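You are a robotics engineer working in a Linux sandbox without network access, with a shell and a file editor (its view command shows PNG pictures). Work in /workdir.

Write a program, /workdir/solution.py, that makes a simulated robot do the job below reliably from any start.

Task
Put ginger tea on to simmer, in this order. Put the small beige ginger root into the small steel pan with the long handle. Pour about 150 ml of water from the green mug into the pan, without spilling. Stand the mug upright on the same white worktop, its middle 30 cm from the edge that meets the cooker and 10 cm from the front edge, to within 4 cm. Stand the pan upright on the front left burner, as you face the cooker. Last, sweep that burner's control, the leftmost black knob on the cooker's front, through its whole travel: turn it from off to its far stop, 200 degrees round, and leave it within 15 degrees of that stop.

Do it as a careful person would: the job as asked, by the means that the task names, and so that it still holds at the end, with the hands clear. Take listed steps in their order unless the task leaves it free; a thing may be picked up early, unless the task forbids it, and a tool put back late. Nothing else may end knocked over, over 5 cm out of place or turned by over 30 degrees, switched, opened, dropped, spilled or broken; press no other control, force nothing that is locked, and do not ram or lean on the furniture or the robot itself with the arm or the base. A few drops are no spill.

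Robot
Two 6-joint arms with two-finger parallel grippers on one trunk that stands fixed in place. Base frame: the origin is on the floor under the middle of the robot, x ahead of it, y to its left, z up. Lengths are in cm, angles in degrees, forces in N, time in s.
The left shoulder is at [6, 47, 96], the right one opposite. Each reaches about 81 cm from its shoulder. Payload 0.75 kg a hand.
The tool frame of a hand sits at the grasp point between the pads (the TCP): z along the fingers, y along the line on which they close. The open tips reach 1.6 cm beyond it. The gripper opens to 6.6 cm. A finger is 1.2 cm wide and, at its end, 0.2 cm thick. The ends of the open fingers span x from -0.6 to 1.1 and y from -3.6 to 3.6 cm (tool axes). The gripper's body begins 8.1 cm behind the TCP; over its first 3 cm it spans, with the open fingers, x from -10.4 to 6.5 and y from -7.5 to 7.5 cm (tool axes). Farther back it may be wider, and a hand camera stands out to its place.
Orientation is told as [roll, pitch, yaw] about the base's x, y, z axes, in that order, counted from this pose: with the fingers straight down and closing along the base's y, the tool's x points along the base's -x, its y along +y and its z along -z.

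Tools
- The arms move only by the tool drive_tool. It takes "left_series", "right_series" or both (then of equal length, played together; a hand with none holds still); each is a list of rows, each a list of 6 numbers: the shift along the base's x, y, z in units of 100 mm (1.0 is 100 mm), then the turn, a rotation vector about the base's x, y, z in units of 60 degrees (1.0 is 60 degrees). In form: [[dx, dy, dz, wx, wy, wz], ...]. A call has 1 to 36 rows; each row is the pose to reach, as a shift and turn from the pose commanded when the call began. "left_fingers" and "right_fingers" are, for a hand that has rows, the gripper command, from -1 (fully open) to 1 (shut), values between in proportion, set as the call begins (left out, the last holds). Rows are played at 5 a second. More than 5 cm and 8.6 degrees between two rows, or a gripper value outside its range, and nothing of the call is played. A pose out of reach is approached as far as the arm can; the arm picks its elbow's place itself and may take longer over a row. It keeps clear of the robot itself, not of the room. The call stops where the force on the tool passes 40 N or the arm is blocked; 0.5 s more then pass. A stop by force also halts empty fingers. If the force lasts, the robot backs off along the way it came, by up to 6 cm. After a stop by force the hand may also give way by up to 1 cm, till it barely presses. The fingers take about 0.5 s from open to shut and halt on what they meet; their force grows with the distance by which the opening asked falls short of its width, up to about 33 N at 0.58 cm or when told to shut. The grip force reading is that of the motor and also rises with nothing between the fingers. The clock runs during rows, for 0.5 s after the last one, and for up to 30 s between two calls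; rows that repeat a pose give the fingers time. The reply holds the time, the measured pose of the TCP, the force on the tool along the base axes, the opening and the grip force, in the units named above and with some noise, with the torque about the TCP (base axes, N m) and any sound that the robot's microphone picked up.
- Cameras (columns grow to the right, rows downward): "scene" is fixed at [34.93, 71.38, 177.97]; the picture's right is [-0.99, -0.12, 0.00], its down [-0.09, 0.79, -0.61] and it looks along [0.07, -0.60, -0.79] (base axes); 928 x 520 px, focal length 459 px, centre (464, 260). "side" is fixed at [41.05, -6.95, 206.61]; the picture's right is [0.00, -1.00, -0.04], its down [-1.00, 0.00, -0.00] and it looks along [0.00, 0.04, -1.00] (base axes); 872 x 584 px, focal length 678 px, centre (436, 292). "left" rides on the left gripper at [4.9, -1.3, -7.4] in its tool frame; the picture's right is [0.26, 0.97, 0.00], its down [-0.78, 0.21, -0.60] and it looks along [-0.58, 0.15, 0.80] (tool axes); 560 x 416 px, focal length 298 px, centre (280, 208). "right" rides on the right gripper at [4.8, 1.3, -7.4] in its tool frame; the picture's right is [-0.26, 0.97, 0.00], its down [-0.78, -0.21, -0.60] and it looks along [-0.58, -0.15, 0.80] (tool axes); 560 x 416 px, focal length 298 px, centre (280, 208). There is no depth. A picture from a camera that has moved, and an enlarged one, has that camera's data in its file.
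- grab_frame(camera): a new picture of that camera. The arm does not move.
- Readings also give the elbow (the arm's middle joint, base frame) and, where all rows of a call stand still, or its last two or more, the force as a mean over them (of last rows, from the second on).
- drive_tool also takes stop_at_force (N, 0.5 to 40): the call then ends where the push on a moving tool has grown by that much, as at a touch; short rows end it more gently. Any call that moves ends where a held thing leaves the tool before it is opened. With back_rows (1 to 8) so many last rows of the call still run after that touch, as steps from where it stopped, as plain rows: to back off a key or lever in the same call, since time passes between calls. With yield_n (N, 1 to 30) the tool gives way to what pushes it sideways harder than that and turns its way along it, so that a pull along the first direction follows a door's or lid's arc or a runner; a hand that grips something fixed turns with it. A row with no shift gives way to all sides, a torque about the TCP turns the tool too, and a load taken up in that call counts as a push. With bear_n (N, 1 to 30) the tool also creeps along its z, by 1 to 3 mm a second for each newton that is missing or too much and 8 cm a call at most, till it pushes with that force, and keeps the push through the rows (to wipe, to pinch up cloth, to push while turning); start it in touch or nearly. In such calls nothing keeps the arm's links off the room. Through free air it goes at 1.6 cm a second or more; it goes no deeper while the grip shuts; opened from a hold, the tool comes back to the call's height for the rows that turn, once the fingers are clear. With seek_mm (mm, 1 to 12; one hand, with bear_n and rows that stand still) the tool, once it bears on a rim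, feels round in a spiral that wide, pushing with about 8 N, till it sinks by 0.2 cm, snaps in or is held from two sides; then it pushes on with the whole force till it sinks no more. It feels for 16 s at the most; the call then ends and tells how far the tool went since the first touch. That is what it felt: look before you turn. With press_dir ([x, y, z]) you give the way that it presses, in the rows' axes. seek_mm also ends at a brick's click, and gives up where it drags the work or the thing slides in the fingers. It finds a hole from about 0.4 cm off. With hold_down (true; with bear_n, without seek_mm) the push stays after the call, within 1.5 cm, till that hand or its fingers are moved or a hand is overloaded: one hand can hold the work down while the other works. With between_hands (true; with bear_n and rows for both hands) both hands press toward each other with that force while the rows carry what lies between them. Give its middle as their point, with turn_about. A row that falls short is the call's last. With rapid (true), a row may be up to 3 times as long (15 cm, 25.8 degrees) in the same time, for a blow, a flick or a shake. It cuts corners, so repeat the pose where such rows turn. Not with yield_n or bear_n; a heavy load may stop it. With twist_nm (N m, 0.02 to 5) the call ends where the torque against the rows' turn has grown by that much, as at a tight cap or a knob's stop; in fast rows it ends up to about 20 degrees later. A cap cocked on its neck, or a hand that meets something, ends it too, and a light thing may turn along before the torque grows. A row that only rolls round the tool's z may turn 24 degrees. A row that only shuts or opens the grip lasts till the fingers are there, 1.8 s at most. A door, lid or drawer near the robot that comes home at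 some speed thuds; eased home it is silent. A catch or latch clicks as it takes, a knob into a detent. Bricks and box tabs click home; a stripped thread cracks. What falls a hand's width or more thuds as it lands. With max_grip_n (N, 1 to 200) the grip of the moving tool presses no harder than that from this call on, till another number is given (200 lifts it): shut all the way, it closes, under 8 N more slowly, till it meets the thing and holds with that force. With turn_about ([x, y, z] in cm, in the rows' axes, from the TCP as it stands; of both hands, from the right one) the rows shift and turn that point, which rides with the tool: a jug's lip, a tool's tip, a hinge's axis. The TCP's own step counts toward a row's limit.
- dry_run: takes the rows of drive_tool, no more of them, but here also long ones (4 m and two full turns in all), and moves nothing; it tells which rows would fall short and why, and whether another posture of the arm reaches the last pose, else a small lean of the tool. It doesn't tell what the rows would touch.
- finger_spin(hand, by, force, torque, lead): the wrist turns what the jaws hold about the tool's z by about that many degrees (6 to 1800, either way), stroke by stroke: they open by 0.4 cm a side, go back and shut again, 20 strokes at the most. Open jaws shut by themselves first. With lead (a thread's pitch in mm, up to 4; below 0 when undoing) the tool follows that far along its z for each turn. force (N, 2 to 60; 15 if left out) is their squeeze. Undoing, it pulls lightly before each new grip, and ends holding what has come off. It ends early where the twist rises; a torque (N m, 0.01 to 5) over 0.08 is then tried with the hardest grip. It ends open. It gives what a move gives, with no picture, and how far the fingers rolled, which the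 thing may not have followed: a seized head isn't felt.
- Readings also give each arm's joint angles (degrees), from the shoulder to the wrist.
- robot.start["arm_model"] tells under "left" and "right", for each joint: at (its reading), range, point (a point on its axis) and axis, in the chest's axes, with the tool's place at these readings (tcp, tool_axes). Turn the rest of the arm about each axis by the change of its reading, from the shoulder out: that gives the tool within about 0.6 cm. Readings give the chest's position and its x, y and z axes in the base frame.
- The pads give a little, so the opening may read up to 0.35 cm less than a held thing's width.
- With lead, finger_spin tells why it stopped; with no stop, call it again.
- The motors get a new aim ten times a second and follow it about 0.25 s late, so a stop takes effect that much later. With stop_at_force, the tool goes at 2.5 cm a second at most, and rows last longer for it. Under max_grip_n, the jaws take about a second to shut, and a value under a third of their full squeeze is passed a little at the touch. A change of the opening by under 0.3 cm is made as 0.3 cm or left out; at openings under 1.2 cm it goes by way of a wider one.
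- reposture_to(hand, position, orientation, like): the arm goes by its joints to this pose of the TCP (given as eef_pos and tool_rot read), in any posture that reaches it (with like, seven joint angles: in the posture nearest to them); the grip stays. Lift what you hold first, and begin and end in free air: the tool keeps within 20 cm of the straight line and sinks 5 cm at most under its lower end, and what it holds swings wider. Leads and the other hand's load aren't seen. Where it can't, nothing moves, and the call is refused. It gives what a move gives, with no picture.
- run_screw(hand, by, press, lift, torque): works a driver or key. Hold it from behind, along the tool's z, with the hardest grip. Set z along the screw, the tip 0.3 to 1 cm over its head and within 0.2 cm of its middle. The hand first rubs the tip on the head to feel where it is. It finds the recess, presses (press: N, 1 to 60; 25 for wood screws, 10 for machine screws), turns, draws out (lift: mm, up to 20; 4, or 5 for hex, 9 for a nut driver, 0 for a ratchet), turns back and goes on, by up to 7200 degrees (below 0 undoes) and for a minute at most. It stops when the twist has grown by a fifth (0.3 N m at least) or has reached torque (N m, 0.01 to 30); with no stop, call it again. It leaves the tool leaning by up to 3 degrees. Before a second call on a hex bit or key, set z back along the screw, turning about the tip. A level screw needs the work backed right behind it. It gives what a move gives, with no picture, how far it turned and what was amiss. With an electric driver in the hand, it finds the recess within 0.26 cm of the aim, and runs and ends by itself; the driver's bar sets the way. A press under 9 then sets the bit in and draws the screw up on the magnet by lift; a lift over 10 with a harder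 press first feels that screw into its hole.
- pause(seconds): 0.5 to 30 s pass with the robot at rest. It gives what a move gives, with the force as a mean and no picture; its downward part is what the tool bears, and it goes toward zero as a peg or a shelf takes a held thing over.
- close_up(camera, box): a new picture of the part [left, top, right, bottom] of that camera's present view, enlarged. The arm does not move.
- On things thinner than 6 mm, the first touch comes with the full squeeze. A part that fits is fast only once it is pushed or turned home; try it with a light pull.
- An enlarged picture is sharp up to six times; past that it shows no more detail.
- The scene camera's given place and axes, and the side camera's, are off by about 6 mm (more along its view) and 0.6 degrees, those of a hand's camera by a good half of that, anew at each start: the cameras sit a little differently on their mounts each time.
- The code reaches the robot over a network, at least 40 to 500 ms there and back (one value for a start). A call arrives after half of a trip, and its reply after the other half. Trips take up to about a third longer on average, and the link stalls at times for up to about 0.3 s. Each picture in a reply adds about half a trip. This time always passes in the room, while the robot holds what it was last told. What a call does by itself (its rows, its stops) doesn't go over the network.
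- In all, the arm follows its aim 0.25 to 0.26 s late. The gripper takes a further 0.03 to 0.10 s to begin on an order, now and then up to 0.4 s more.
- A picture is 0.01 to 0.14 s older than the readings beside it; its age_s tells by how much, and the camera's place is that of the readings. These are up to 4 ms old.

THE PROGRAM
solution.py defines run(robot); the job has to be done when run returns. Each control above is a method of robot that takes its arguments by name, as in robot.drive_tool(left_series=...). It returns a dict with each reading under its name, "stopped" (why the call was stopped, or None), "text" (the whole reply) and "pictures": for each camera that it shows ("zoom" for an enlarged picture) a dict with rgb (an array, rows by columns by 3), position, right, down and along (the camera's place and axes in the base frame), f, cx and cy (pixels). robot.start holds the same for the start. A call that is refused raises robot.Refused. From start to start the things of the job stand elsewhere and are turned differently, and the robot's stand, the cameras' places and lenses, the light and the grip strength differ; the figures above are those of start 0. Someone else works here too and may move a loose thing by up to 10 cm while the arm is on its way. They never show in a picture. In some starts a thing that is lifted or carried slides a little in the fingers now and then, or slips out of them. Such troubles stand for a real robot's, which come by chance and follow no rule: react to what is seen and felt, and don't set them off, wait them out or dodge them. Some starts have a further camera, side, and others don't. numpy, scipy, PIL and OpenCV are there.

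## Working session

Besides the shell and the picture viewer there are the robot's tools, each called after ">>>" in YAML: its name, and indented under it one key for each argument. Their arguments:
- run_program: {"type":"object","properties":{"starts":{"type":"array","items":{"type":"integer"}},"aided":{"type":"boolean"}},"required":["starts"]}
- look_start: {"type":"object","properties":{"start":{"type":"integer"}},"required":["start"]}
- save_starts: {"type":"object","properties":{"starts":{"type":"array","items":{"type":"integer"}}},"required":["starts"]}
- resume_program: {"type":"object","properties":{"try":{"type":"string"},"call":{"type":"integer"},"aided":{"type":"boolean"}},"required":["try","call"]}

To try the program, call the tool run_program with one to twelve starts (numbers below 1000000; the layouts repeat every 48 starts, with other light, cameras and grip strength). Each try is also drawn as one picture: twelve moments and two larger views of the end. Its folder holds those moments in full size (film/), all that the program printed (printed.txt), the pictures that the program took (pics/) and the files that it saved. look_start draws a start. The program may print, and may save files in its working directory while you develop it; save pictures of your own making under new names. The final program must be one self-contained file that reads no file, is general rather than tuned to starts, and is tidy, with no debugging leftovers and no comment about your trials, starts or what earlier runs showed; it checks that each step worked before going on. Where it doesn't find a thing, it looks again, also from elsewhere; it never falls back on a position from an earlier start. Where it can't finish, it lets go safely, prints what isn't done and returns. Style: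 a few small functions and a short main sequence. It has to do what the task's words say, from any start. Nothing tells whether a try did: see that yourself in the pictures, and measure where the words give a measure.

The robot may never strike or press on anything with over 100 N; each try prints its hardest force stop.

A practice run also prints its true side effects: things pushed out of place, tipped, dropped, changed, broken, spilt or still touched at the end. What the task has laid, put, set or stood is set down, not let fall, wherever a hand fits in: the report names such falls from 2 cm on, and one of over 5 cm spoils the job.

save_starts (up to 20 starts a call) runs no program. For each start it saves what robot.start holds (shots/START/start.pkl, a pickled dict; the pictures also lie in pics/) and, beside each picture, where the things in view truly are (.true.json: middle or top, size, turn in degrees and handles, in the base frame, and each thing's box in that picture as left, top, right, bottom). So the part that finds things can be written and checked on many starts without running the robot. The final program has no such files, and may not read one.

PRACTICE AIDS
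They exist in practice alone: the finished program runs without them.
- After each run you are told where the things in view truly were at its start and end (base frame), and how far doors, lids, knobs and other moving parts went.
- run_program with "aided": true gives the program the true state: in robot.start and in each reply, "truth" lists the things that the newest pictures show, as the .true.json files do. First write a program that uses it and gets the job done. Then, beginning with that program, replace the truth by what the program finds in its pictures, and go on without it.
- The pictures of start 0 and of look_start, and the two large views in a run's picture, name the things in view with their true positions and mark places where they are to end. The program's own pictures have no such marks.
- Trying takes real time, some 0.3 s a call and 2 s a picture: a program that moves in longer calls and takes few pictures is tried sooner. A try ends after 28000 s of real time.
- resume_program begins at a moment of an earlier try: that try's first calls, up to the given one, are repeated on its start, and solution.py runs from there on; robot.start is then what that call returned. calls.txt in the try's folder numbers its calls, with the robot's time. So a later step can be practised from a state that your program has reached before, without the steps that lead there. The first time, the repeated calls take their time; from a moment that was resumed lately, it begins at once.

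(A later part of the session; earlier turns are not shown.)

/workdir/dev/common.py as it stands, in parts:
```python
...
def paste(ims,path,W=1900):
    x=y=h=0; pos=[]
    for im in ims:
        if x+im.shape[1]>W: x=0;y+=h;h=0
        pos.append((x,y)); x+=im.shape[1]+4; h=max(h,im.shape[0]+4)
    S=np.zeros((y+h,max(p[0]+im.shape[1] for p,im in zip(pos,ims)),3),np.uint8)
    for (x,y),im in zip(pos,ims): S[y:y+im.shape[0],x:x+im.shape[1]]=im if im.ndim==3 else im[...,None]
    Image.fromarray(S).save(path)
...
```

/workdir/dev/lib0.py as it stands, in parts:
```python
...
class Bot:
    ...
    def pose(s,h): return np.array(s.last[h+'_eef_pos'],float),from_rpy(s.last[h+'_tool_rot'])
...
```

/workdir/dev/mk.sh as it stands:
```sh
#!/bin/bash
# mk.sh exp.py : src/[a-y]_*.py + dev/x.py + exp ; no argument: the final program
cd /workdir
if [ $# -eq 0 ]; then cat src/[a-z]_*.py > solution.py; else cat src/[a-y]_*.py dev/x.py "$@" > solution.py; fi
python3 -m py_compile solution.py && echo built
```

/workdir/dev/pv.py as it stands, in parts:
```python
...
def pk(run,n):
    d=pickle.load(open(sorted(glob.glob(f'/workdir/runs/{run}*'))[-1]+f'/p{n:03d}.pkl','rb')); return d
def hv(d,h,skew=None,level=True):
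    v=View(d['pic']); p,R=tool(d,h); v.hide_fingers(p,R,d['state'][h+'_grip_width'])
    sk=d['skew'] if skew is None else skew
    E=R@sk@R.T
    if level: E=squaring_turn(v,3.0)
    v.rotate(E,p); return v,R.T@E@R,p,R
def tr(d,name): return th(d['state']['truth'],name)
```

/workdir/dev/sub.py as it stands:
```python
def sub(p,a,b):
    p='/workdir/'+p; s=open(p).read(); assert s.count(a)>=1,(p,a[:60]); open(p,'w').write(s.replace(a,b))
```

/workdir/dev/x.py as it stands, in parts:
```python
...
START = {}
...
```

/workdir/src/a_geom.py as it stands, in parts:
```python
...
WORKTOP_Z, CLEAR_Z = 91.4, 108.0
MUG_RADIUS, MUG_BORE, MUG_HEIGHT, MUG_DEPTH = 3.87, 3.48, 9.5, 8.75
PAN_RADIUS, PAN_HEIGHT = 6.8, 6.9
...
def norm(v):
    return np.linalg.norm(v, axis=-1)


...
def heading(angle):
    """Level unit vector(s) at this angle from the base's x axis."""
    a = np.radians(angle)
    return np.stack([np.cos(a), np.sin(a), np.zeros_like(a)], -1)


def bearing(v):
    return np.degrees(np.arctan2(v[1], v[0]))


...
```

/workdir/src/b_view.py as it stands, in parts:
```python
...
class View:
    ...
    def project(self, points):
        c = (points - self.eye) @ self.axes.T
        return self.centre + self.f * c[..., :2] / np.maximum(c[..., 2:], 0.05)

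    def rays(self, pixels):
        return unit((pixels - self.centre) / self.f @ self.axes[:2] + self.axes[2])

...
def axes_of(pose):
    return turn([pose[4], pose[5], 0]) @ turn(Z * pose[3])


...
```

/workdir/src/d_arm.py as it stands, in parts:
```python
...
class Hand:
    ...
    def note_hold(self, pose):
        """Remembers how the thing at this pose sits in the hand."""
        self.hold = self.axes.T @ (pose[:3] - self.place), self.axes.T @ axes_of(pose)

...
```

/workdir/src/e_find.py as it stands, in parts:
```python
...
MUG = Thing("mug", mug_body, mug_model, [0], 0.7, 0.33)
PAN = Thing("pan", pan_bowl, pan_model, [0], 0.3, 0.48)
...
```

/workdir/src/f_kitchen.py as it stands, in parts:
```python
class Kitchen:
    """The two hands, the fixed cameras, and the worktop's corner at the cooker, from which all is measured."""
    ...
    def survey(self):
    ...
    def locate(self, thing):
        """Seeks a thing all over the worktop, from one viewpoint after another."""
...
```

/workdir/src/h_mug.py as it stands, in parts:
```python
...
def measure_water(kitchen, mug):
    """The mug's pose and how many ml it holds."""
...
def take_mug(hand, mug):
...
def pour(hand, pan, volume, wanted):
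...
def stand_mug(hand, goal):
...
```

```bash
cd /workdir; cat src/e_find.py src/f_kitchen.py src/h_mug.py src/k_knob.py
```

```text
# ---------------------------------------------------------------- finding things

# `body` is the part of `model` that is sought first, turned by each of `yaws`, to within `margin`.
Thing = namedtuple("Thing", "name body model yaws margin sure")
MUG = Thing("mug", mug_body, mug_model, [0], 0.7, 0.33)
PAN = Thing("pan", pan_bowl, pan_model, [0], 0.3, 0.48)
GINGER = Thing("ginger", ginger_model, ginger_model, range(0, 180, 15), 0.6, 0.45)


def find(view, thing, near, reach, height_doubt=0.0):
    """The pose of a thing that stands within reach (x, y) of a place, or None."""
    shifts = grid((*reach, 0), 1.15 * thing.margin)
    spots = candidates(view, thing.body, np.r_[near[:3], 0, 0, 0], shifts, thing.yaws, thing.margin, 6)
    if thing.model is not thing.body:
        around = grid((1.8 * thing.margin,) * 2 + (0,), 0.6 * thing.margin + 0.1)
        spots = [search(view, thing.model, spot, around, range(0, 360, 5), 0.38) for spot in spots]
    pose, score = best_fit(view, thing.model, spots, [2, 2, height_doubt, 15, 0, 0], 0.6)
    LOG.append((thing.name, pose, score))  #dbg
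    return pose if score > thing.sure else None


def find_corner(view):
    pose = search(view, corner_model, np.r_[38, -5, WORKTOP_Z, 0, 0, 0], grid((20, 35, 0), 0.7), [0], 0.8)
    pose, score = fit([view], corner_model, pose, [2, 2, 0, 0, 0, 0])
    LOG.append(('corner', pose, score))  #dbg
    return pose[:3] if score > 0.3 else None
LOG = []  #dbg


class Kitchen:
    """The two hands, the fixed cameras, and the worktop's corner at the cooker, from which all is measured."""

    def __init__(self, robot):
        readings = dict(robot.start)
        self.left, self.right = Hand(robot, "left", readings), Hand(robot, "right", readings)
        self.cameras = [name for name in ("scene", "side") if name in robot.start["pictures"]]
        self.corner = None

    def fixed_views(self, place, radius):
        """Each fixed camera's enlarged picture of what lies round a place."""
        for camera in self.cameras:
            whole = View(self.left.call("grab_frame", camera=camera)["pictures"][camera])
            view = View(self.left.call("close_up", camera=camera, box=whole.box(place, radius))["pictures"]["zoom"])
            view.rotate(squaring_turn(whole, 0.5), view.eye)
            yield view

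    def hand_views(self, places):
        """Pictures from the left hand, which looks at each of these places in turn."""
        for place in places:
            self.left.hover(place, 26, 75)
            yield self.left.look()

    def survey(self):
        for hand in (self.left, self.right):
            hand.park()
        ahead = np.array([48.0, 8, WORKTOP_Z])
        for view in chain(self.fixed_views(ahead, 50), self.hand_views([ahead - 15 * Y, ahead])):
            self.corner = find_corner(view)
            if self.corner is not None:
                return
        raise Unfinished("the worktop's corner wasn't found")

    def locate(self, thing):
        """Seeks a thing all over the worktop, from one viewpoint after another."""
        self.left.park()
        middle = self.corner + [18, 22, 0]
        spots = [self.corner + [x, y, 0] for x, y in ((12, 20), (22, 12), (12, 35))]
        for view in chain(self.fixed_views(middle, 30), self.hand_views(spots)):
            pose = find(view.without_cooker(self.corner) if thing is PAN else view, thing, middle, (18, 22))
            if pose is not None:
                return pose
        raise Unfinished(f"the {thing.name} wasn't found")

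    def inspect(self, hand, thing, pose, height, distance, dip):
        """Looks at a thing from above, following it if it has been moved. Gives its pose and the view."""
        for _ in range(5):
            hand.hover(pose[:3] + height * Z, distance, dip)
            view = hand.look()
            seen = find(view.without_cooker(self.corner) if thing is PAN else view, thing, pose, (11, 11), 1.0)
            print('inspect', LOG[-1], turn_of(hand.skew))  #dbg
            if seen is not None and norm(seen[:2] - pose[:2]) < 3:
                return seen, view
            if seen is None:
                hand.park()
            pose = self.locate(thing) if seen is None else np.r_[seen[:2], WORKTOP_Z, seen[3:]]
        raise Unfinished(f"the {thing.name} doesn't show from near by")


# ---------------------------------------------------------------- the water

def water_depth(view, mug):
    """How far below the rim the waterline shows on the mug's far wall, and how plainly."""
    depths = np.arange(0.8, MUG_DEPTH + 0.5, 0.025)
    wall = MUG_BORE * heading(bearing(mug[:3] - view.eye) + np.linspace(-45, 45, 31))
    pixels = view.project(mug[:3] + wall + (MUG_HEIGHT - depths)[:, None, None] * Z)
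    colour = np.stack([ndimage.map_coordinates(view.rgb[..., k], [pixels[..., 1] - 0.5, pixels[..., 0] - 0.5], order=1)
                       for k in range(3)]).mean(2)
    red, _, blue = np.log(colour + 5)
    step = ndimage.gaussian_filter1d(2 * blue - 3 * red, 3, order=1, mode="nearest") * 7.5
    return depths[step.argmax()], step.max()


def water_held(tilt):
    """The most that the mug holds at this tilt, in ml."""
    across = (np.arange(200) + 0.5) / 100 * MUG_BORE
    chords = 2 * np.sqrt(across * (2 * MUG_BORE - across))
    return (chords * np.maximum(MUG_DEPTH - across * np.tan(np.radians(tilt)), 0)).sum() * MUG_BORE / 100


def tilt_holding(volume):
    tilts = np.arange(88, 0, -0.5)
    return np.interp(volume, [water_held(tilt) for tilt in tilts], tilts)


def mug_grip(mug, back):
    """The fingers go through the ear's bend till their tips meet the wall, which keeps the mug from swinging."""
    axes = aim(mug[3] + 180, 45)
    return mug[:3] + (MUG_RADIUS + back) * heading(mug[3]) + 5 * Z - 1.6 * axes[:, 2], axes


def measure_water(kitchen, mug):
    """The mug's pose and how many ml it holds."""
    hand = kitchen.left
    mug, view = kitchen.inspect(hand, MUG, mug, 7, 12, 86)
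    zoomed = hand.close_up(view, mug[:3] + 7 * Z, 5)
    mug, score = fit([view, zoomed], mug_model, mug, [1, 1, 1, 5, 0, 0], 0.3)
    depth, plain = water_depth(zoomed, mug)
    print('water', mug, round(score, 2), 'depth', round(depth, 2), round(plain, 2), 'ml', round((MUG_DEPTH - depth) * np.pi * MUG_BORE ** 2))  #dbg
    return mug, (MUG_DEPTH - depth) * np.pi * MUG_BORE ** 2


def see_held(hand, thing, level=False):
    """Notes how the thing sits in the hand now. Gives the view, or None if the thing isn't there."""
    view = hand.look(level)
    slips = [turn(angle * axis) for axis, angle in ((Y, 0), (Y, -10), (Y, -22), (X, 12), (X, -12), (Z, 14), (Z, -14))]
    pose, score = best_fit(view, thing.model, [hand.held_pose(slip) for slip in slips], [0.6, 0.6, 0.6, 4, 6, 6], 0.7)
    old = hand.hold  #dbg
    if score < 0.4:
        print('not held', score)  #dbg
        return None
    hand.note_hold(pose)
    print('held', round(score, 2), 'lean', pose[4:], 'slid', hand.hold[0] - old[0], turn_of(hand.hold[1] @ old[1].T), 'skew', turn_of(hand.skew), true_tilt(hand, thing))  #dbg
    return view


def take_mug(hand, mug):
    hand.travel(*mug_grip(mug, 6))
    for back in (1.5, None):
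        view = hand.look(level=False)
        mug = search(view, mug_body, mug, grid((2, 2, 2), 0.4), [0], 0.4)
        mug, score = fit([view], mug_model, mug, [2, 2, 2, 2, 0, 0], 0.6)
        print('near', mug, round(score, 2))  #dbg
        if back:
            hand.move(*mug_grip(mug, back), speed=5, within=0.3)
    hand.fingers(3.2)
    hand.move(*mug_grip(mug, -0.7), speed=3)
    hand.note_hold(mug)
    hand.fingers(0, rows=5, max_grip_n=200)
    hand.move(hand.place + 3 * Z, speed=3, within=0.6)
    return see_held(hand, MUG)


def pouring_pose(hand, pan, course, tilt, rise=0.0):
    """The mug leans to the left about its lowest edge. That edge is over the pan too, as water runs down to it."""
    ahead, left = heading(course), heading(course + 90)
    axes = turn(-ahead * tilt) @ turn(Z * (course + 180))
    edge = pan[:3] + (OFFSET - 4.7) * left + (PAN_HEIGHT + 1.2 + rise) * Z
    return hand.bringing(edge + MUG_RADIUS * axes[:, 1], axes)


def pour(hand, pan, volume, wanted):
    course = bearing(pan[:3] - SHOULDERS[hand.side])
    ready, last = tilt_holding(volume) - 9, tilt_holding(volume - wanted)
    place, axes = pouring_pose(hand, pan, course, 0, 2)
    hand.move(np.r_[hand.place[:2], place[2]], speed=6, within=1)
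    hand.move(place, axes, speed=7)
    hand.move(*pouring_pose(hand, pan, course, ready, 1.5), speed=8, within=0.8)
    for _ in range(2):
        view = see_held(hand, MUG, level=True)
        pan = search(view, pan_model, pan, grid((2.5, 2.5, 2), 0.35), [0], 0.3)
        pan, score = fit([view], pan_model, pan, [2, 2, 2, 3, 0, 0], 0.5)
        print('pan', pan, round(score, 2), true_pan(hand))  #dbg
        hand.move(*pouring_pose(hand, pan, course, ready), speed=4, within=0.3)
    tilts = np.linspace(ready, last, int((last - ready) / RATE * 5) + 2)[1:]
    hand.play([pouring_pose(hand, pan, course, tilt) for tilt in tilts])
    zoom(hand, 'scene', pan[:3] + 8 * Z, 15)  #dbg
    print('edge', true_edge(hand, course), 'planned', turn(-Z * course) @ (hand.held_pose()[:3] - MUG_RADIUS * axes_of(hand.held_pose())[:, 1] - pan[:3]))  #dbg
    see_held(hand, MUG, level=True)
    hand.move(*pouring_pose(hand, pan, course, last), speed=3)
    hand.call("pause", seconds=2)
    see_held(hand, MUG, level=True)
    print('aimed', ready, last, 'edge', true_edge(hand, course))  #dbg
    hand.play([pouring_pose(hand, pan, course, tilt, min(4, (last - tilt) / 5)) for tilt in np.linspace(last, 0, 20)[1:]])
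    see_held(hand, MUG)


def stand_mug(hand, goal):
    course = bearing(goal - SHOULDERS[hand.side])
    place, axes = hand.bringing(goal + 0.9 * heading(course), turn(Z * (course + 180)))
    hand.move(np.r_[place[:2], hand.place[2]], axes, speed=8)
    hand.move(place + 4 * Z, axes, speed=6, within=0.5)
    hand.move(place + 2 * Z, axes, speed=3)
    show(hand, 'over')  #dbg
    hand.move(place - 2.5 * Z, axes, speed=2, stop_at_force=7)
    show(hand, 'down')  #dbg
    print(hand.place - place, true_tilt(hand, MUG))  #dbg
    mug = hand.held_pose()
    hand.fingers(4, rows=4)
    hand.move(hand.place - 6 * hand.axes[:, 2], speed=5)
    hand.fingers(6.6)
    return mug


# ---------------------------------------------------------------- the knob

def knob_grip(pivot, swing, back=0.0):
    """The tool's pose on the knob's base, swung about the knob's axis. It dips, to clear the robot's stand."""
    around = turn(-X * swing)
    return pivot + around @ [-1.75 - back, 0, 0.3], around @ aim(0, 47)


def read_knob(hand, pivot, reach):
    """Where the knob near this place stands and how far it is turned; None where it doesn't show."""
    view = hand.look()
    poses = candidates(view, dial_model, np.r_[pivot, 0, 0, -90], grid([reach] * 3, (0.7, 0.3, 0.3)), [0], 0.3, 3)
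    pose, score = best_fit(view, dial_model, poses, [2, 2, 2, 0, 0, 0], 0.5)
    mark = search(view, mark_model, pose, grid((0, 0.16, 0.16), 0.05), range(-60, 300, 4), 0.08)
    mark, plain = fit([view], mark_model, mark, [0, 0.5, 0.5, 15, 0, 0], 0.12)
    print('knob', pose[:3], round(score, 2), 'angle', round(mark[3], 1), round(plain, 2), 'true', truth(hand, 'front left knob')['now'])
    return (pose[:3], mark[3]) if min(score, plain) > 0.4 else None


def stroke_range(side, pivot):
    """The swings about the knob's axis in which the wrist stays well away from the shoulder."""
    def roomy(swing):
        place, axes = knob_grip(pivot, swing, 4)
        return norm(place - HAND_LENGTH * axes[:, 2] - SHOULDERS[side]) > 15
    first = next((swing for swing in range(-25, 10, 5) if roomy(swing)), 10)
    return first, max(35, first + 40)


def turn_knob(hand, pivot):
    first, last = stroke_range(hand.side, pivot)
    place, axes = knob_grip(pivot, 0, 4)
    like = max(postures(hand.side, *knob_grip(pivot, first)), key=wrist_ease)
    hand.swing_to(place + 18 * Z, axes, like)
    hand.move(*knob_grip(pivot, max(first, 0), 4), within=0.5)
    pivot, angle = read_knob(hand, pivot, 3)
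    for i in range(7):
        swing = min(last - first, KNOB_TRAVEL + 12 - angle)
        start = max(first, min(-swing / 2, last - swing))
        hand.move(*knob_grip(pivot, start, 3), within=0.4, **{f"{hand.side}_fingers": -0.8})
        pivot, angle = read_knob(hand, pivot, 1.5)
        hand.move(*knob_grip(pivot, start, 1.5), speed=4, within=0.3)
        hand.touch(X, 2, 10)
        print('at', turn(X*start) @ (hand.place-pivot), hand.reading('wrist_force'), hand.readings['stopped'] or '')
        hand.fingers(0, rows=8, max_grip_n=14)
        w = hand.opening; hand.look(False)
        place, axes = hand.place, hand.axes
        steps = list(np.linspace(0, swing, int(swing / 4) + 2)[1:]) + [swing]
        hand.play([(pivot + turn(-X * a) @ (place - pivot), turn(-X * a) @ axes) for a in steps])
        print('turned', round(swing), w, hand.opening, turn(X*(start+swing)) @ (hand.place-pivot), hand.reading('wrist_force'), hand.readings['stopped'] or ''); hand.look(False)
        hand.fingers(6.0, rows=4)
        hand.move(hand.place - 3.5 * X, speed=8)
        was = angle
        pivot, angle = read_knob(hand, pivot, 1.5)
        if was + swing > KNOB_TRAVEL + 8 and angle > KNOB_TRAVEL - 4:
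            break
    hand.move(hand.place + 15 * Z)
```

```bash
cd /workdir; cat dev/x.py; echo ------; cat dev/e11.py; echo ------; cat dev/e8.py; echo -----; cat dev/pv.py; echo ----; cat dev/v.py; echo; cat dev/common.py; echo; cat runs/017_start4/printed.txt; cat runs/017_start4/calls.txt | cut -c1-150
```

```text
# ---- development aids
import pickle
from PIL import Image
np.set_printoptions(precision=2, suppress=True, linewidth=200)
def hands(robot):
    readings = dict(robot.start)
    return Hand(robot, "left", readings), Hand(robot, "right", readings)
def show(h, tag=''):
    L = h.readings; s = h.side
    print(tag, 't', L['t'], s[0], h.place, np.array(L[s+'_tool_rot']), 'F', np.round(L[s+'_wrist_force']), 'w', h.opening, L[s+'_gripper_force'], 'q', np.round(L[s+'_joint angles']), L.get('stopped') or '')
def keep(h, pic, name):
    pickle.dump({'pic': pic, 'state': {k: v for k, v in h.readings.items() if k not in ('pictures', 'arm_model')}, 'skew': h.skew}, open(name+'.pkl', 'wb'))
    Image.fromarray(np.asarray(pic['rgb'])).save(name+'.png')
def snap(h, name, level=True):
    v = h.look(level); keep(h, h.readings['pictures'][h.side], name); return v
def zoom(h, cam, P, r, name=None):
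    v = View(START['pictures'][cam]); u, w = v.project(np.asarray(P, float)); s = r*v.scale(np.asarray(P, float))
    box = [max(0, u-s), max(0, w-s), min(v.size[0], u+s), min(v.size[1], w+s)]
    p = h.call('close_up', camera=cam, box=[int(round(b)) for b in box])['pictures']['zoom']
    if name: keep(h, p, name)
    return View(p)
def truth(h, name):
    for t in h.readings['truth']:
        if t['name'] == name: return t
def brief(t): return t and {k: v for k, v in t.items() if k not in ('name', 'size', 'box', 'moves', 'axis', 'shut_open')}
def true_corner(h): return np.array(truth(h, 'left worktop')['top'])-[13, 32, 0]
def true_mug(h):
    t = truth(h, 'mug'); return np.r_[np.array(t['centre'][:2])-1.9*heading(t['yaw'])[:2], t['foot_top_z'][0], t['yaw'], 0, 0]
def true_pan(h):
    t = truth(h, 'milk pan'); return np.r_[np.array(t['handles'][0][:2])-16.0*heading(t['yaw'])[:2], t['foot_top_z'][0], t['yaw'], 0, 0]
START = {}
_call = Hand.call
COUNT = [0]
def _logged(self, control, **arguments):
    reply = _call(self, control, **arguments); COUNT[0] += 1
    for cam, pic in reply.get('pictures', {}).items():
        state = {k: v for k, v in self.readings.items() if k not in ('pictures', 'arm_model', 'text')}
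        pickle.dump({'pic': pic, 'state': state, 'skew': self.skew, 'cam': cam}, open(f'p{COUNT[0]:03d}.pkl', 'wb'))
    return reply
Hand.call = _logged
def true_tilt(h, thing):
    zoom(h, 'scene', h.place+4*h.axes[:, 2], 17); t = truth(h, {'pan': 'milk pan', 'ginger': 'ginger root'}.get(thing.name, thing.name))
    return t and ('true', t['tilt'], t['foot_top_z'][0])
def true_edge(h, course):
    t = truth(h, 'mug'); p = truth(h, 'milk pan')
    if not (t and p): return None
    a = turn(-heading(course)*t['tilt']) @ turn(Z*(course+180))
    return turn(-Z*course) @ (np.array(t['centre'])-a@[1.9, MUG_RADIUS, 4.75]-true_pan(h)[:3])
------
OFFSET, RATE = 0, 6
def run(robot):
    START.update(robot.start); K = Kitchen(robot); L = K.left
    K.survey(); print('corner', K.corner, true_corner(L))
    mug, pan = K.locate(MUG), K.locate(PAN); print(LOG[-2:])
    mug, V = measure_water(K, mug)
    take_mug(L, mug)
    pour(L, pan, V, 150)
    mug = stand_mug(L, K.corner+[10, 30, 0])
    mug, V2 = measure_water(K, np.r_[mug[:2], WORKTOP_Z, mug[3], 0, 0]); print('poured', V-V2)
------
def run(robot):
    START.update(robot.start); L, R = hands(robot)
    k = np.array(truth(R, 'front left knob')['pivot'])
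    turn_knob(R, k)
-----
import sys; sys.path.insert(0,'/workdir/dev')
from common import *
import common
for f in sorted(glob.glob('/workdir/src/[a-y]_*.py')): exec(compile(open(f).read(),f,'exec'))
def draw(view,model,pose,im=None,col=(255,0,255),k=1,gamma=1):
    if im is None: im=cv2.resize((255*(view.rgb/255)**gamma).astype(np.uint8),None,fx=k,fy=k,interpolation=cv2.INTER_CUBIC)
    for e in placed_edges(view,model,pose):
        px=view.project(e.points)
        for p,s in zip(px,e.seen&view.shows(px)):
            if s: cv2.circle(im,tuple(np.round((p*k-0.5)*16).astype(int)),24,col,-1,cv2.LINE_AA,4)
    return im
def crop(im,view,P,r,k=1,size=None):
    u,v=view.project(np.asarray(P,float))*k; s=int(r*view.scale(np.asarray(P,float))*k)
    out=cv2.getRectSubPix(im,(2*s,2*s),(float(u),float(v)))
    return cv2.resize(out,(size,size),interpolation=cv2.INTER_AREA) if size else out
def handview(d,h,doubt=3.0):
    v=View(d['pic']); p,R=tool(d,h); v.hide_fingers(p,R,d['state'][h+'_grip_width'])
    E=squaring_turn(v,doubt); v.rotate(E,p); return v,E,p,R
def truemug(t): return np.r_[np.array(t['centre'][:2])-1.9*az(t['yaw'])[:2],t['foot_top_z'][0],t['yaw'],0,0]
def truepan(t): return np.r_[np.array(t['handles'][0][:2])-16.0*az(t['yaw'])[:2],t['foot_top_z'][0],t['yaw'],0,0]
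def pk(run,n):
    d=pickle.load(open(sorted(glob.glob(f'/workdir/runs/{run}*'))[-1]+f'/p{n:03d}.pkl','rb')); return d
def hv(d,h,skew=None,level=True):
    v=View(d['pic']); p,R=tool(d,h); v.hide_fingers(p,R,d['state'][h+'_grip_width'])
    sk=d['skew'] if skew is None else skew
    E=R@sk@R.T
    if level: E=squaring_turn(v,3.0)
    v.rotate(E,p); return v,R.T@E@R,p,R
def tr(d,name): return th(d['state']['truth'],name)
----
#!/usr/bin/env python3
"""v.py RUN item... : item = call number (pics/NNN_*.png), name (saved png), fN (film frame N), film ; writes dev/a.png"""
import sys,glob,os,numpy as np,cv2
from PIL import Image
sys.path.insert(0,'/workdir/dev')
from common import paste
run=sorted(glob.glob(f'/workdir/runs/{sys.argv[1]}*'))[-1]
H=int(os.environ.get('H',400)); G=float(os.environ.get('G',0.7))
ims=[]
for it in sys.argv[2:]:
    if it.isdigit(): f=glob.glob(f'{run}/pics/{int(it):03d}_*.png')[0]
    elif it[0]=='f' and it[1:].isdigit(): f=glob.glob(f'{run}/film/{int(it[1:]):02d}_*.png')[0]
    else: f=f'{run}/{it}.png'
    a=np.array(Image.open(f).convert('RGB'))
    if a.shape[:2]==(416,560): a=a[::-1,::-1]
    a=cv2.resize(np.ascontiguousarray(a),None,fx=H/a.shape[0],fy=H/a.shape[0],interpolation=cv2.INTER_AREA)
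    a=(255*(a/255.)**G).astype(np.uint8); cv2.putText(a,it,(4,16),0,0.55,(255,255,0),2); ims.append(a)
paste(ims,'/workdir/dev/a.png',int(os.environ.get('W',1700)))

import pickle, json, glob, os, numpy as np, cv2
from PIL import Image, ImageDraw
def load(n):
    s=pickle.load(open(f'/workdir/shots/{n}/start.pkl','rb'))
    t=json.load(open(f'/workdir/shots/{n}/pics/000_scene.true.json'))
    return s,t['things']
def th(things,name):
    r=[t for t in things if t['name']==name]
    return r[0] if r else None
def sheet(imgs,cols,path,size=None,labels=None):
    if size is None: size=(imgs[0].shape[1],imgs[0].shape[0])
    rows=(len(imgs)+cols-1)//cols
    S=np.zeros((rows*size[1],cols*size[0],3),np.uint8)
    for i,im in enumerate(imgs):
        if im.ndim==2: im=np.dstack([im]*3)
        im=cv2.resize(np.ascontiguousarray(im).astype(np.uint8),size,interpolation=cv2.INTER_AREA if im.shape[1]>size[0] else cv2.INTER_CUBIC)
        if labels: cv2.putText(im,str(labels[i]),(4,16),cv2.FONT_HERSHEY_SIMPLEX,0.5,(255,255,0),1)
        S[(i//cols)*size[1]:(i//cols+1)*size[1],(i%cols)*size[0]:(i%cols+1)*size[0]]=im
    Image.fromarray(S).save(path)
def lp(path): return pickle.load(open(path+'.pkl','rb'))
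def proj(pic,P):
    d=np.asarray(P,float)-pic['position']; z=d@pic['along']
    return np.stack([pic['cx']+pic['f']*(d@pic['right'])/z,pic['cy']+pic['f']*(d@pic['down'])/z],-1)
def rect(pic,o,a,b,ar,br,res=30,grid=1,gain=1):
    """picture on plane o+s*a+t*b ; s to the right, t up"""
    s=np.arange(ar[0],ar[1],1/res); t=np.arange(br[1],br[0],-1/res)
    P=np.asarray(o,float)+s[None,:,None]*np.asarray(a,float)+t[:,None,None]*np.asarray(b,float)
    uv=(proj(pic,P)-0.5).astype(np.float32)
    im=cv2.remap(np.ascontiguousarray(pic['rgb']),uv[...,0],uv[...,1],cv2.INTER_LINEAR)
    if gain!=1: im=(255*(im/255.)**(1/gain)).astype(np.uint8)
    if grid:
        ov=im.copy()
        for g in np.arange(np.ceil(ar[0]/grid)*grid,ar[1],grid):
            x=int(round((g-ar[0])*res)); cv2.line(ov,(x,0),(x,len(t)),(255,0,0) if abs(g)<1e-6 else (0,255,255),1); cv2.putText(im,f'{g:g}',(x+1,10),0,0.35,(255,255,0));cv2.putText(ov,f'{g:g}',(x+1,10),0,0.35,(255,255,0))
        for g in np.arange(np.ceil(br[0]/grid)*grid,br[1],grid):
            y=int(round((br[1]-g)*res)); cv2.line(ov,(0,y),(len(s),y),(255,0,0) if abs(g)<1e-6 else (0,255,255),1); cv2.putText(im,f'{g:g}',(1,y-1),0,0.35,(255,255,0));cv2.putText(ov,f'{g:g}',(1,y-1),0,0.35,(255,255,0))
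        im=cv2.addWeighted(im,0.7,ov,0.3,0)
    return im
def paste(ims,path,W=1900):
    x=y=h=0; pos=[]
    for im in ims:
        if x+im.shape[1]>W: x=0;y+=h;h=0
        pos.append((x,y)); x+=im.shape[1]+4; h=max(h,im.shape[0]+4)
    S=np.zeros((y+h,max(p[0]+im.shape[1] for p,im in zip(pos,ims)),3),np.uint8)
    for (x,y),im in zip(pos,ims): S[y:y+im.shape[0],x:x+im.shape[1]]=im if im.ndim==3 else im[...,None]
    Image.fromarray(S).save(path)
def az(d): return np.array([np.cos(np.radians(d)),np.sin(np.radians(d)),0])
Z=np.array([0,0,1.])
from scipy.spatial.transform import Rotation as Rot
R0=np.diag([-1.,1.,-1.])
def from_rpy(a): return Rot.from_euler('xyz',a,degrees=True).as_matrix()@R0
def tool(d,h): return np.array(d['state'][h+'_eef_pos']),from_rpy(d['state'][h+'_tool_rot'])
np.set_printoptions(precision=2,suppress=True,linewidth=200)

corner [31.26  1.61 91.4 ] [31.   1.  91.4]
[('mug', array([ 39.93,  22.82,  91.4 , 150.62,   0.  ,   0.  ]), np.float64(0.5184302280586476)), ('pan', array([ 56.75,  18.78,  91.4 , 234.71,   0.  ,   0.  ]), np.float64(0.649812237245922))]
inspect ('mug', array([ 40.18,  21.11,  91.4 , 149.64,   0.  ,   0.  ]), np.float64(0.4905326997927789)) [1.06 1.94 0.49]
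water [ 40.16  21.12  91.53 149.62   0.     0.  ] 0.41 depth 3.53 0.52 ml 199
near [ 39.01  20.36  92.12 149.62   0.     0.  ] 0.68
near [ 39.34  20.49  92.1  149.62   0.     0.  ] 0.69
held 0.68 lean [-0.61 -0.33] slid [-0.75 -0.29  0.85] [ 0.15 -0.89 -0.15] skew [1.06 1.94 0.49] ('true', 1, 94.2)
held 0.77 lean [-33.02  15.86] slid [ 0.03 -0.02  0.07] [-0.01 -0.34  0.16] skew [ 0.92  1.5  -0.31] ('true', 37, 101.1)
pan [ 56.46  17.51  92.17 234.33   0.     0.  ] 0.36 [  56.48   17.81   91.4  -125.      0.      0.  ]
held 0.76 lean [-31.86  17.49] slid [ 0.01 -0.02  0.04] [ 0.07 -0.03 -0.05] skew [ 0.94  1.3  -0.31] ('true', 37, 99.6)
pan [ 56.54  17.52  92.05 234.59   0.     0.  ] 0.36 [  56.48   17.81   91.4  -125.      0.      0.  ]
edge [ 0.41 -4.59  9.91] planned [ 0.44 -4.62  9.  ]
held 0.86 lean [-65.62  32.01] slid [0.   0.09 0.07] [ 0.08 -0.25  0.18] skew [ 1.85  0.32 -0.04] ('true', 73, 101.2)
held 0.84 lean [-63.7   36.53] slid [0.01 0.01 0.03] [-0.3   0.24  0.03] skew [ 1.72  0.67 -0.12] ('true', 74, 100.0)
aimed 36.371875590928234 73.091144584845 edge [-0.04 -4.7   8.77]
held 0.65 lean [-2.15  3.04] slid [-0.05 -0.09  0.09] [-4.79  0.35 -9.62] skew [ 1.72  0.67 -0.12] ('true', 5, 102.7)
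over t 65.6 l [ 37.47  34.33 100.  ] [  6.2 -44.1 -36.3] F [-1.  2.  5.] w 0.83 32.9 q [ 18. -26.   0. 138.  16.  25. -28.] 
STOP stopped in row 7 (left hand): the force on the tool changed by as much as was asked; the commanded pose now lies on the row's line, as far along as the tool got
down t 67.7 l [37.51 34.14 98.24] [  5.1 -45.  -35.6] F [-2. -1. -6.] w 0.83 32.4 q [ 18. -24.   0. 141.  22.  20. -34.] stopped in row 7 (left hand): the force on the tool changed by as much as was asked; the commanded pose now lies on the row's line, as far along as the tool got
[ 0.19 -0.21  0.53] ('true', 2, 91.3)
inspect ('mug', array([ 41.98,  31.1 ,  91.54, 149.57,   0.  ,   0.  ]), np.float64(0.439826012617491)) [ 1.31  3.42 -1.71]
water [ 41.96  31.09  91.63 149.43   0.     0.  ] 0.4 depth 8.08 0.32 ml 26
poured 173.1090437077541
1 1.8 s reposture_to
2 2.7 s drive_tool
3 2.8 s grab_frame
4 3.0 s close_up
5 3.6 s grab_frame
6 3.7 s close_up
7 5.1 s grab_frame
8 5.3 s close_up
9 7.9 s reposture_to
10 8.9 s drive_tool
11 9.0 s grab_frame
12 10.1 s close_up
13 12.1 s reposture_to
14 13.8 s drive_tool
15 14.8 s drive_tool
16 14.9 s grab_frame
17 16.9 s drive_tool
18 17.9 s drive_tool
19 18.0 s grab_frame
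20 19.5 s drive_tool
21 21.1 s drive_tool
22 22.9 s drive_tool
23 24.7 s drive_tool
24 26.1 s drive_tool
25 26.2 s grab_frame
26 26.6 s close_up
27 28.6 s drive_tool
28 31.7 s drive_tool
29 34.1 s drive_tool
30 34.2 s grab_frame
31 34.7 s close_up
32 36.3 s drive_tool
33 36.4 s grab_frame
34 36.8 s close_up
35 38.0 s drive_tool
36 39.0 s drive_tool
37 40.0 s drive_tool
38 46.8 s drive_tool
39 46.9 s close_up
40 47.0 s grab_frame
41 47.5 s close_up
42 48.7 s drive_tool
43 51.3 s pause
44 51.4 s grab_frame
45 52.0 s close_up
46 56.4 s drive_tool
47 56.5 s grab_frame
48 56.9 s close_up
49 60.8 s drive_tool
50 63.2 s drive_tool
51 64.2 s drive_tool
52 65.6 s drive_tool
53 67.7 s drive_tool
54 67.8 s close_up
55 69.4 s drive_tool
56 71.4 s drive_tool
57 72.8 s drive_tool
58 74.2 s drive_tool
59 75.9 s reposture_to
60 76.9 s drive_tool
61 77.0 s grab_frame
62 78.1 s close_up
```

```bash
cd /workdir; ls runs/017_start4 runs/017_start4/pics runs/017_start4/film | head -100; cat > dev/t6.py <<'E'
from pv import *
ims=[]
for n in (12,62):
    d=pk('017',n); ims.append(cv2.resize((255*(np.asarray(d['pic']['rgb'])/255.)**0.6).astype(np.uint8),None,fx=1.4,fy=1.4))
    print(d['pic']['rgb'].shape, tr(d,'mug'))
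paste(ims,'/workdir/dev/a.png')
E
cd dev; python3 t6.py
```

```text
runs/017_start4:
calls.txt
film
film.png
p003.pkl
p004.pkl
p005.pkl
p006.pkl
p007.pkl
p008.pkl
p011.pkl
p012.pkl
p016.pkl
p019.pkl
p025.pkl
p026.pkl
p030.pkl
p031.pkl
p033.pkl
p034.pkl
p039.pkl
p040.pkl
p041.pkl
p044.pkl
p045.pkl
p047.pkl
p048.pkl
p054.pkl
p061.pkl
p062.pkl
pics
printed.txt
solution.py

runs/017_start4/film:
00_0s.png
01_3s.png
02_5s.png
03_12s.png
04_23s.png
05_29s.png
06_40s.png
07_47s.png
08_61s.png
09_68s.png
10_78s.png
11_78s.png

runs/017_start4/pics:
000_left.json
000_left.png
000_right.json
000_right.png
000_scene.json
000_scene.png
000_side.json
000_side.png
003_scene.json
003_scene.png
004_zoom.json
004_zoom.png
005_scene.json
005_scene.png
006_zoom.json
006_zoom.png
007_scene.json
007_scene.png
008_zoom.json
008_zoom.png
011_left.json
011_left.png
012_zoom.json
012_zoom.png
017_left.json
017_left.png
021_left.json
021_left.png
028_left.json
028_left.png
029_zoom.json
029_zoom.png
035_left.json
035_left.png
036_zoom.json
036_zoom.png
038_left.json
038_left.png
039_zoom.json
039_zoom.png
046_zoom.json
046_zoom.png
047_left.json
047_left.png
048_zoom.json
048_zoom.png
051_left.json
051_left.png
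052_zoom.json
052_zoom.png
055_left.json
(416, 560, 3) {'name': 'mug', 'centre': [38.4, 22.9, 96.1], 'size': [11.6, 7.8, 9.5], 'yaw': 150.0, 'tilt': 0, 'foot_top_z': [91.4, 100.9], 'handles': [[33.8, 25.6, 96.9]]}
(416, 560, 3) {'name': 'mug', 'centre': [40.5, 32.6, 96.1], 'size': [11.6, 7.8, 9.5], 'yaw': 148.0, 'tilt': 0, 'foot_top_z': [91.4, 100.9], 'handles': [[36.0, 35.5, 96.9]]}
```

View /workdir/dev/a.png

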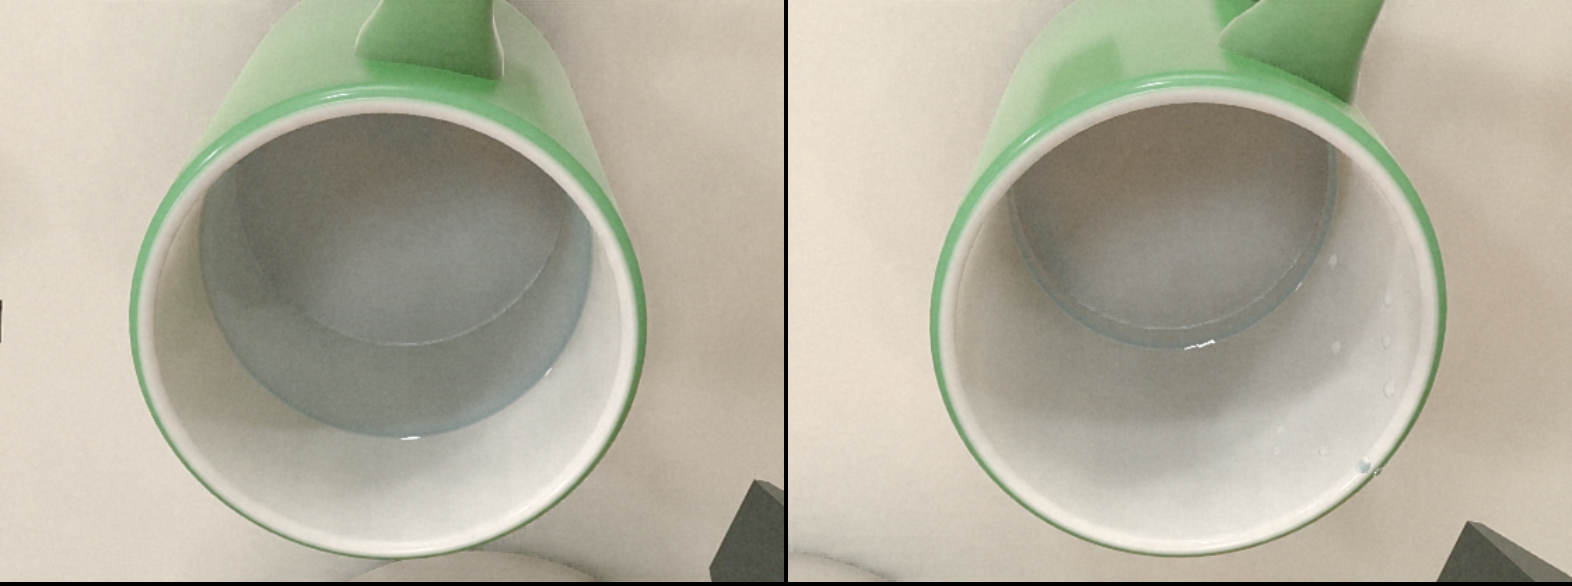

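```bash
cd /workdir; cat > dev/t6.py <<'E'
from pv import *
import matplotlib; matplotlib.use('Agg'); import matplotlib.pyplot as plt
E
python3 -c "import matplotlib" ; cat > dev/t6.py <<'E'
from pv import *
ims=[]
for n,mug in ((12,[40.16,21.12,91.53,149.62,0,0]),(62,[41.96,31.09,91.63,149.43,0,0])):
    d=pk('017',n); v,sk,p,R=hv(d,'left',level=False); mug=np.array(mug)
    # unwrap the inner wall
    ang=bearing(mug[:3]-v.eye)+np.linspace(-110,110,660); dep=np.arange(-0.5,10,0.02)
    P=mug[:3]+MUG_BORE*heading(ang)[None]+(MUG_HEIGHT-dep)[:,None,None]*Z
    uv=(v.project(P)-0.5).astype(np.float32)
    im=cv2.remap(v.rgb,uv[...,0],uv[...,1],cv2.INTER_LINEAR); im=(255*(im/255)**0.6).astype(np.uint8).copy()
    for g in range(0,10): y=int((g+0.5)/0.02); cv2.line(im,(0,y),(25,y),(255,0,0),1); cv2.putText(im,str(g),(28,y+4),0,0.4,(255,0,0))
    ims.append(im); print(v.eye-mug[:3])
    col=im[:,300:360].astype(float).mean(1).mean(1); hp=col-ndimage.gaussian_filter1d(col,6)
    print([round(dep[i],2) for i in np.argsort(-hp)[:8]])
paste(ims,'/workdir/dev/a.png')
E
cd dev; python3 t6.py
```

```text
[-7.45  3.74 25.98]
[np.float64(-0.3), np.float64(-0.32), np.float64(-0.34), np.float64(-0.28), np.float64(-0.26), np.float64(-0.36), np.float64(3.48), np.float64(-0.38)]
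[-7.24  0.   25.97]
[np.float64(8.04), np.float64(8.02), np.float64(8.06), np.float64(-0.28), np.float64(-0.26), np.float64(8.0), np.float64(-0.3), np.float64(-0.32)]Traceback (most recent call last):
  File "<string>", line 1, in <module>
    import matplotlib
ModuleNotFoundError: No module named 'matplotlib'
```

View /workdir/dev/a.png

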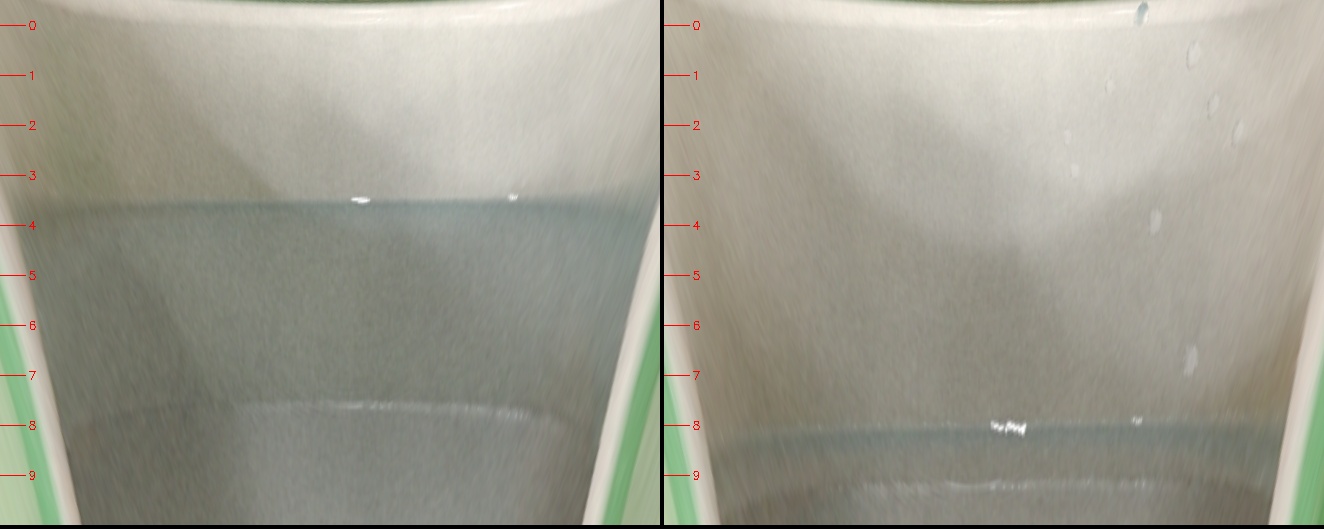

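```bash
cd /workdir; cat > dev/t6.py <<'E'
from pv import *
from scipy.optimize import least_squares
def circ(v,c,r,angs,qual,reach=0.25,sign=1):
    off=np.linspace(-reach,reach,41)
    P=c+(r+off)[None,:,None]*heading(angs)[:,None]
    uv=v.project(P); col=np.stack([ndimage.map_coordinates(cv2.GaussianBlur(v.rgb[...,k],(0,0),1.0),[uv[...,1]-.5,uv[...,0]-.5],order=1) for k in range(3)])
    q=qual(*np.log(col+5)); q=ndimage.gaussian_filter(q,(1.5,0)); g=sign*ndimage.gaussian_filter1d(q,1.5,axis=1,order=1,mode='nearest')
    i=g.argmax(1); return uv[np.arange(len(i)),i]
def solve(v,px,c0,r0,free):
    def res(p):
        c=c0.copy(); r=p[0]
        for k,a in enumerate(free): c[a]=p[1+k]
        ray=v.rays(px); P=v.eye+ray*((c[2]-v.eye[2])/ray[:,2])[:,None]
        return norm(P[:,:2]-c[:2])-r
    s=least_squares(res,np.r_[r0,[c0[a] for a in free]],loss='soft_l1',f_scale=0.02)
    c=c0.copy()
    for k,a in enumerate(free): c[a]=s.x[1+k]
    return c,s.x[0],np.median(np.abs(s.fun))
ims=[]
for n,mug,dep in ((12,[40.16,21.12,91.53,149.62,0,0],3.55),(62,[41.96,31.09,91.63,149.43,0,0],8.1)):
    d=pk('017',n); v,sk,p,R=hv(d,'left',level=False); mug=np.array(mug); b=bearing(mug[:3]-v.eye)
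    top=mug[:3]+9.5*Z; im=cv2.resize((255*(v.rgb/255)**.6).astype(np.uint8),None,fx=1.5,fy=1.5)
    def dots(px,col):
        for q in px: cv2.circle(im,tuple((q*1.5).round().astype(int)),1,col,-1)
    px=circ(v,top,3.7,np.arange(0,360,3.),lambda r,g,b:g-b); dots(px,(255,0,0))
    c,r,e=solve(v,px,top,3.7,[0,1]); print('green line',c-top,r,e); top=c
    px=circ(v,top,3.5,b+180+np.arange(-50,50,3.),lambda r,g,b:r+g+b); dots(px,(255,0,255))
    print('inner rim',solve(v,px,top,3.5,[])[1:])
    A=np.arange(-100,100,2.)
    px=circ(v,top-dep*Z,3.46,b+A,lambda r,g,b:3*r-2*b); dots(px,(0,0,255))
    c,r,e=solve(v,px,top-dep*Z,3.46,[2]); print('water',c-top,r,e)
    ims.append(im)
paste(ims,'/workdir/dev/a.png')
E
cd dev; python3 t6.py
```

```text
green line [-0.01  0.02  0.  ] 3.8232130857832423 0.009958198578893906
inner rim (np.float64(3.6054819227804416), np.float64(0.006277858939867986))
water [ 0.    0.   -3.49] 3.483130308815003 0.005258730489782648
green line [0.02 0.01 0.  ] 3.7764856614544957 0.029922222913952634
inner rim (np.float64(3.5412791593787203), np.float64(0.003588149210055347))
water [ 0.    0.   -8.09] 3.4858977163487865 0.014408474126200055
```

View /workdir/dev/a.png

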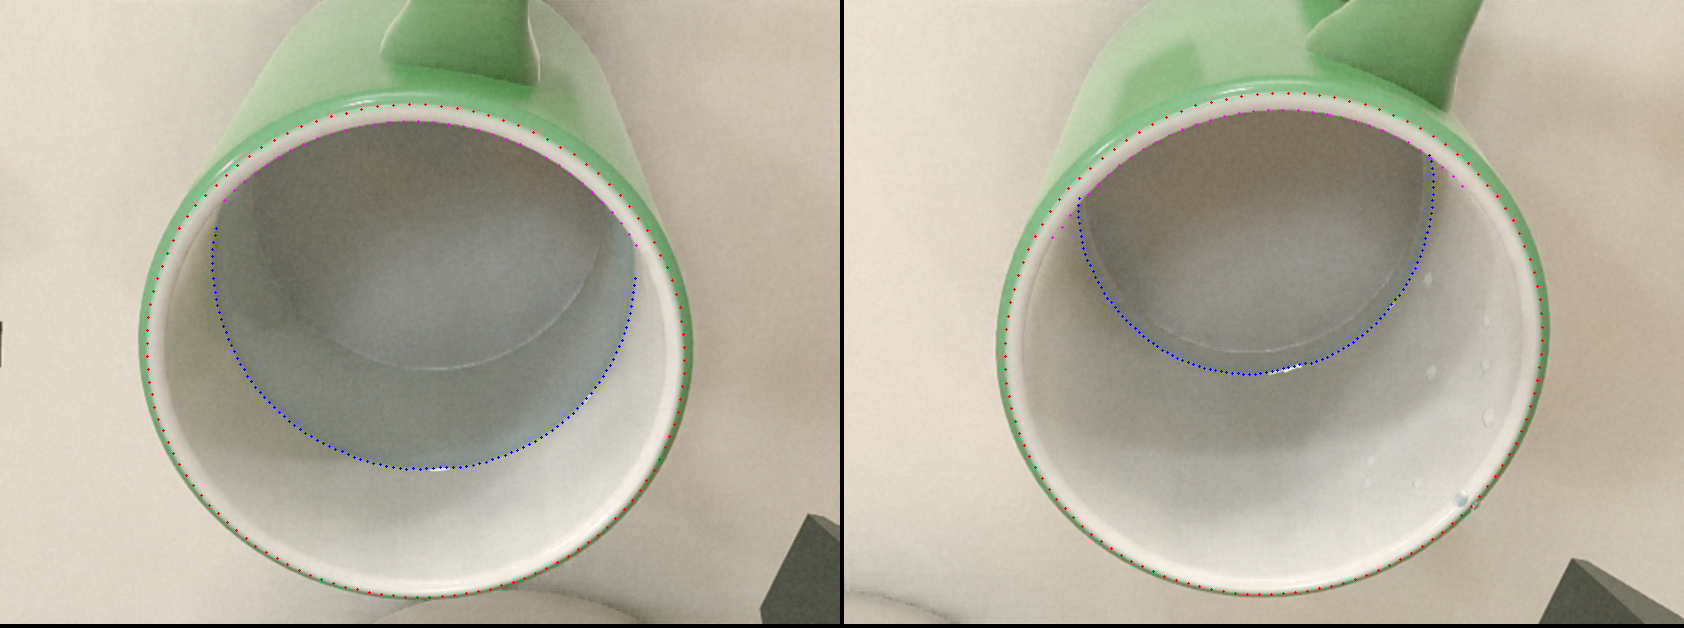

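```bash
cd /workdir
python3 - <<'E'
import sys; sys.path.insert(0,'dev')
from sub import sub
sub('src/a_geom.py','3.87, 3.48, 9.5, 8.75','3.87, 3.5, 9.5, 8.9')
sub('src/h_mug.py','''    hand.note_hold(pose)
    print('held\'''','''    if thing is MUG:
        pose[3] += bearing((hand.place - pose[:3]) @ axes_of(pose))
    hand.note_hold(pose)
    print('held\'''')
E
cat > dev/e12.py <<'E'
OFFSET, RATE = 0, 6
def run(robot):
    START.update(robot.start); K = Kitchen(robot); L = K.left
    K.survey()
    mug, pan = K.locate(MUG), K.locate(PAN); home = np.r_[mug[:2], WORKTOP_Z]
    mug, V = measure_water(K, mug); out = [V]
    for left in (165, 125, 90, 60):
        if left > V - 15: continue
        take_mug(L, mug)
        pour(L, pan, V, V - left)
        mug = stand_mug(L, home)
        mug, V = measure_water(K, np.r_[mug[:2], WORKTOP_Z, mug[3], 0, 0]); out.append((left, round(V)))
    print(out)
E
dev/mk.sh dev/e12.py
```

```text
built
```

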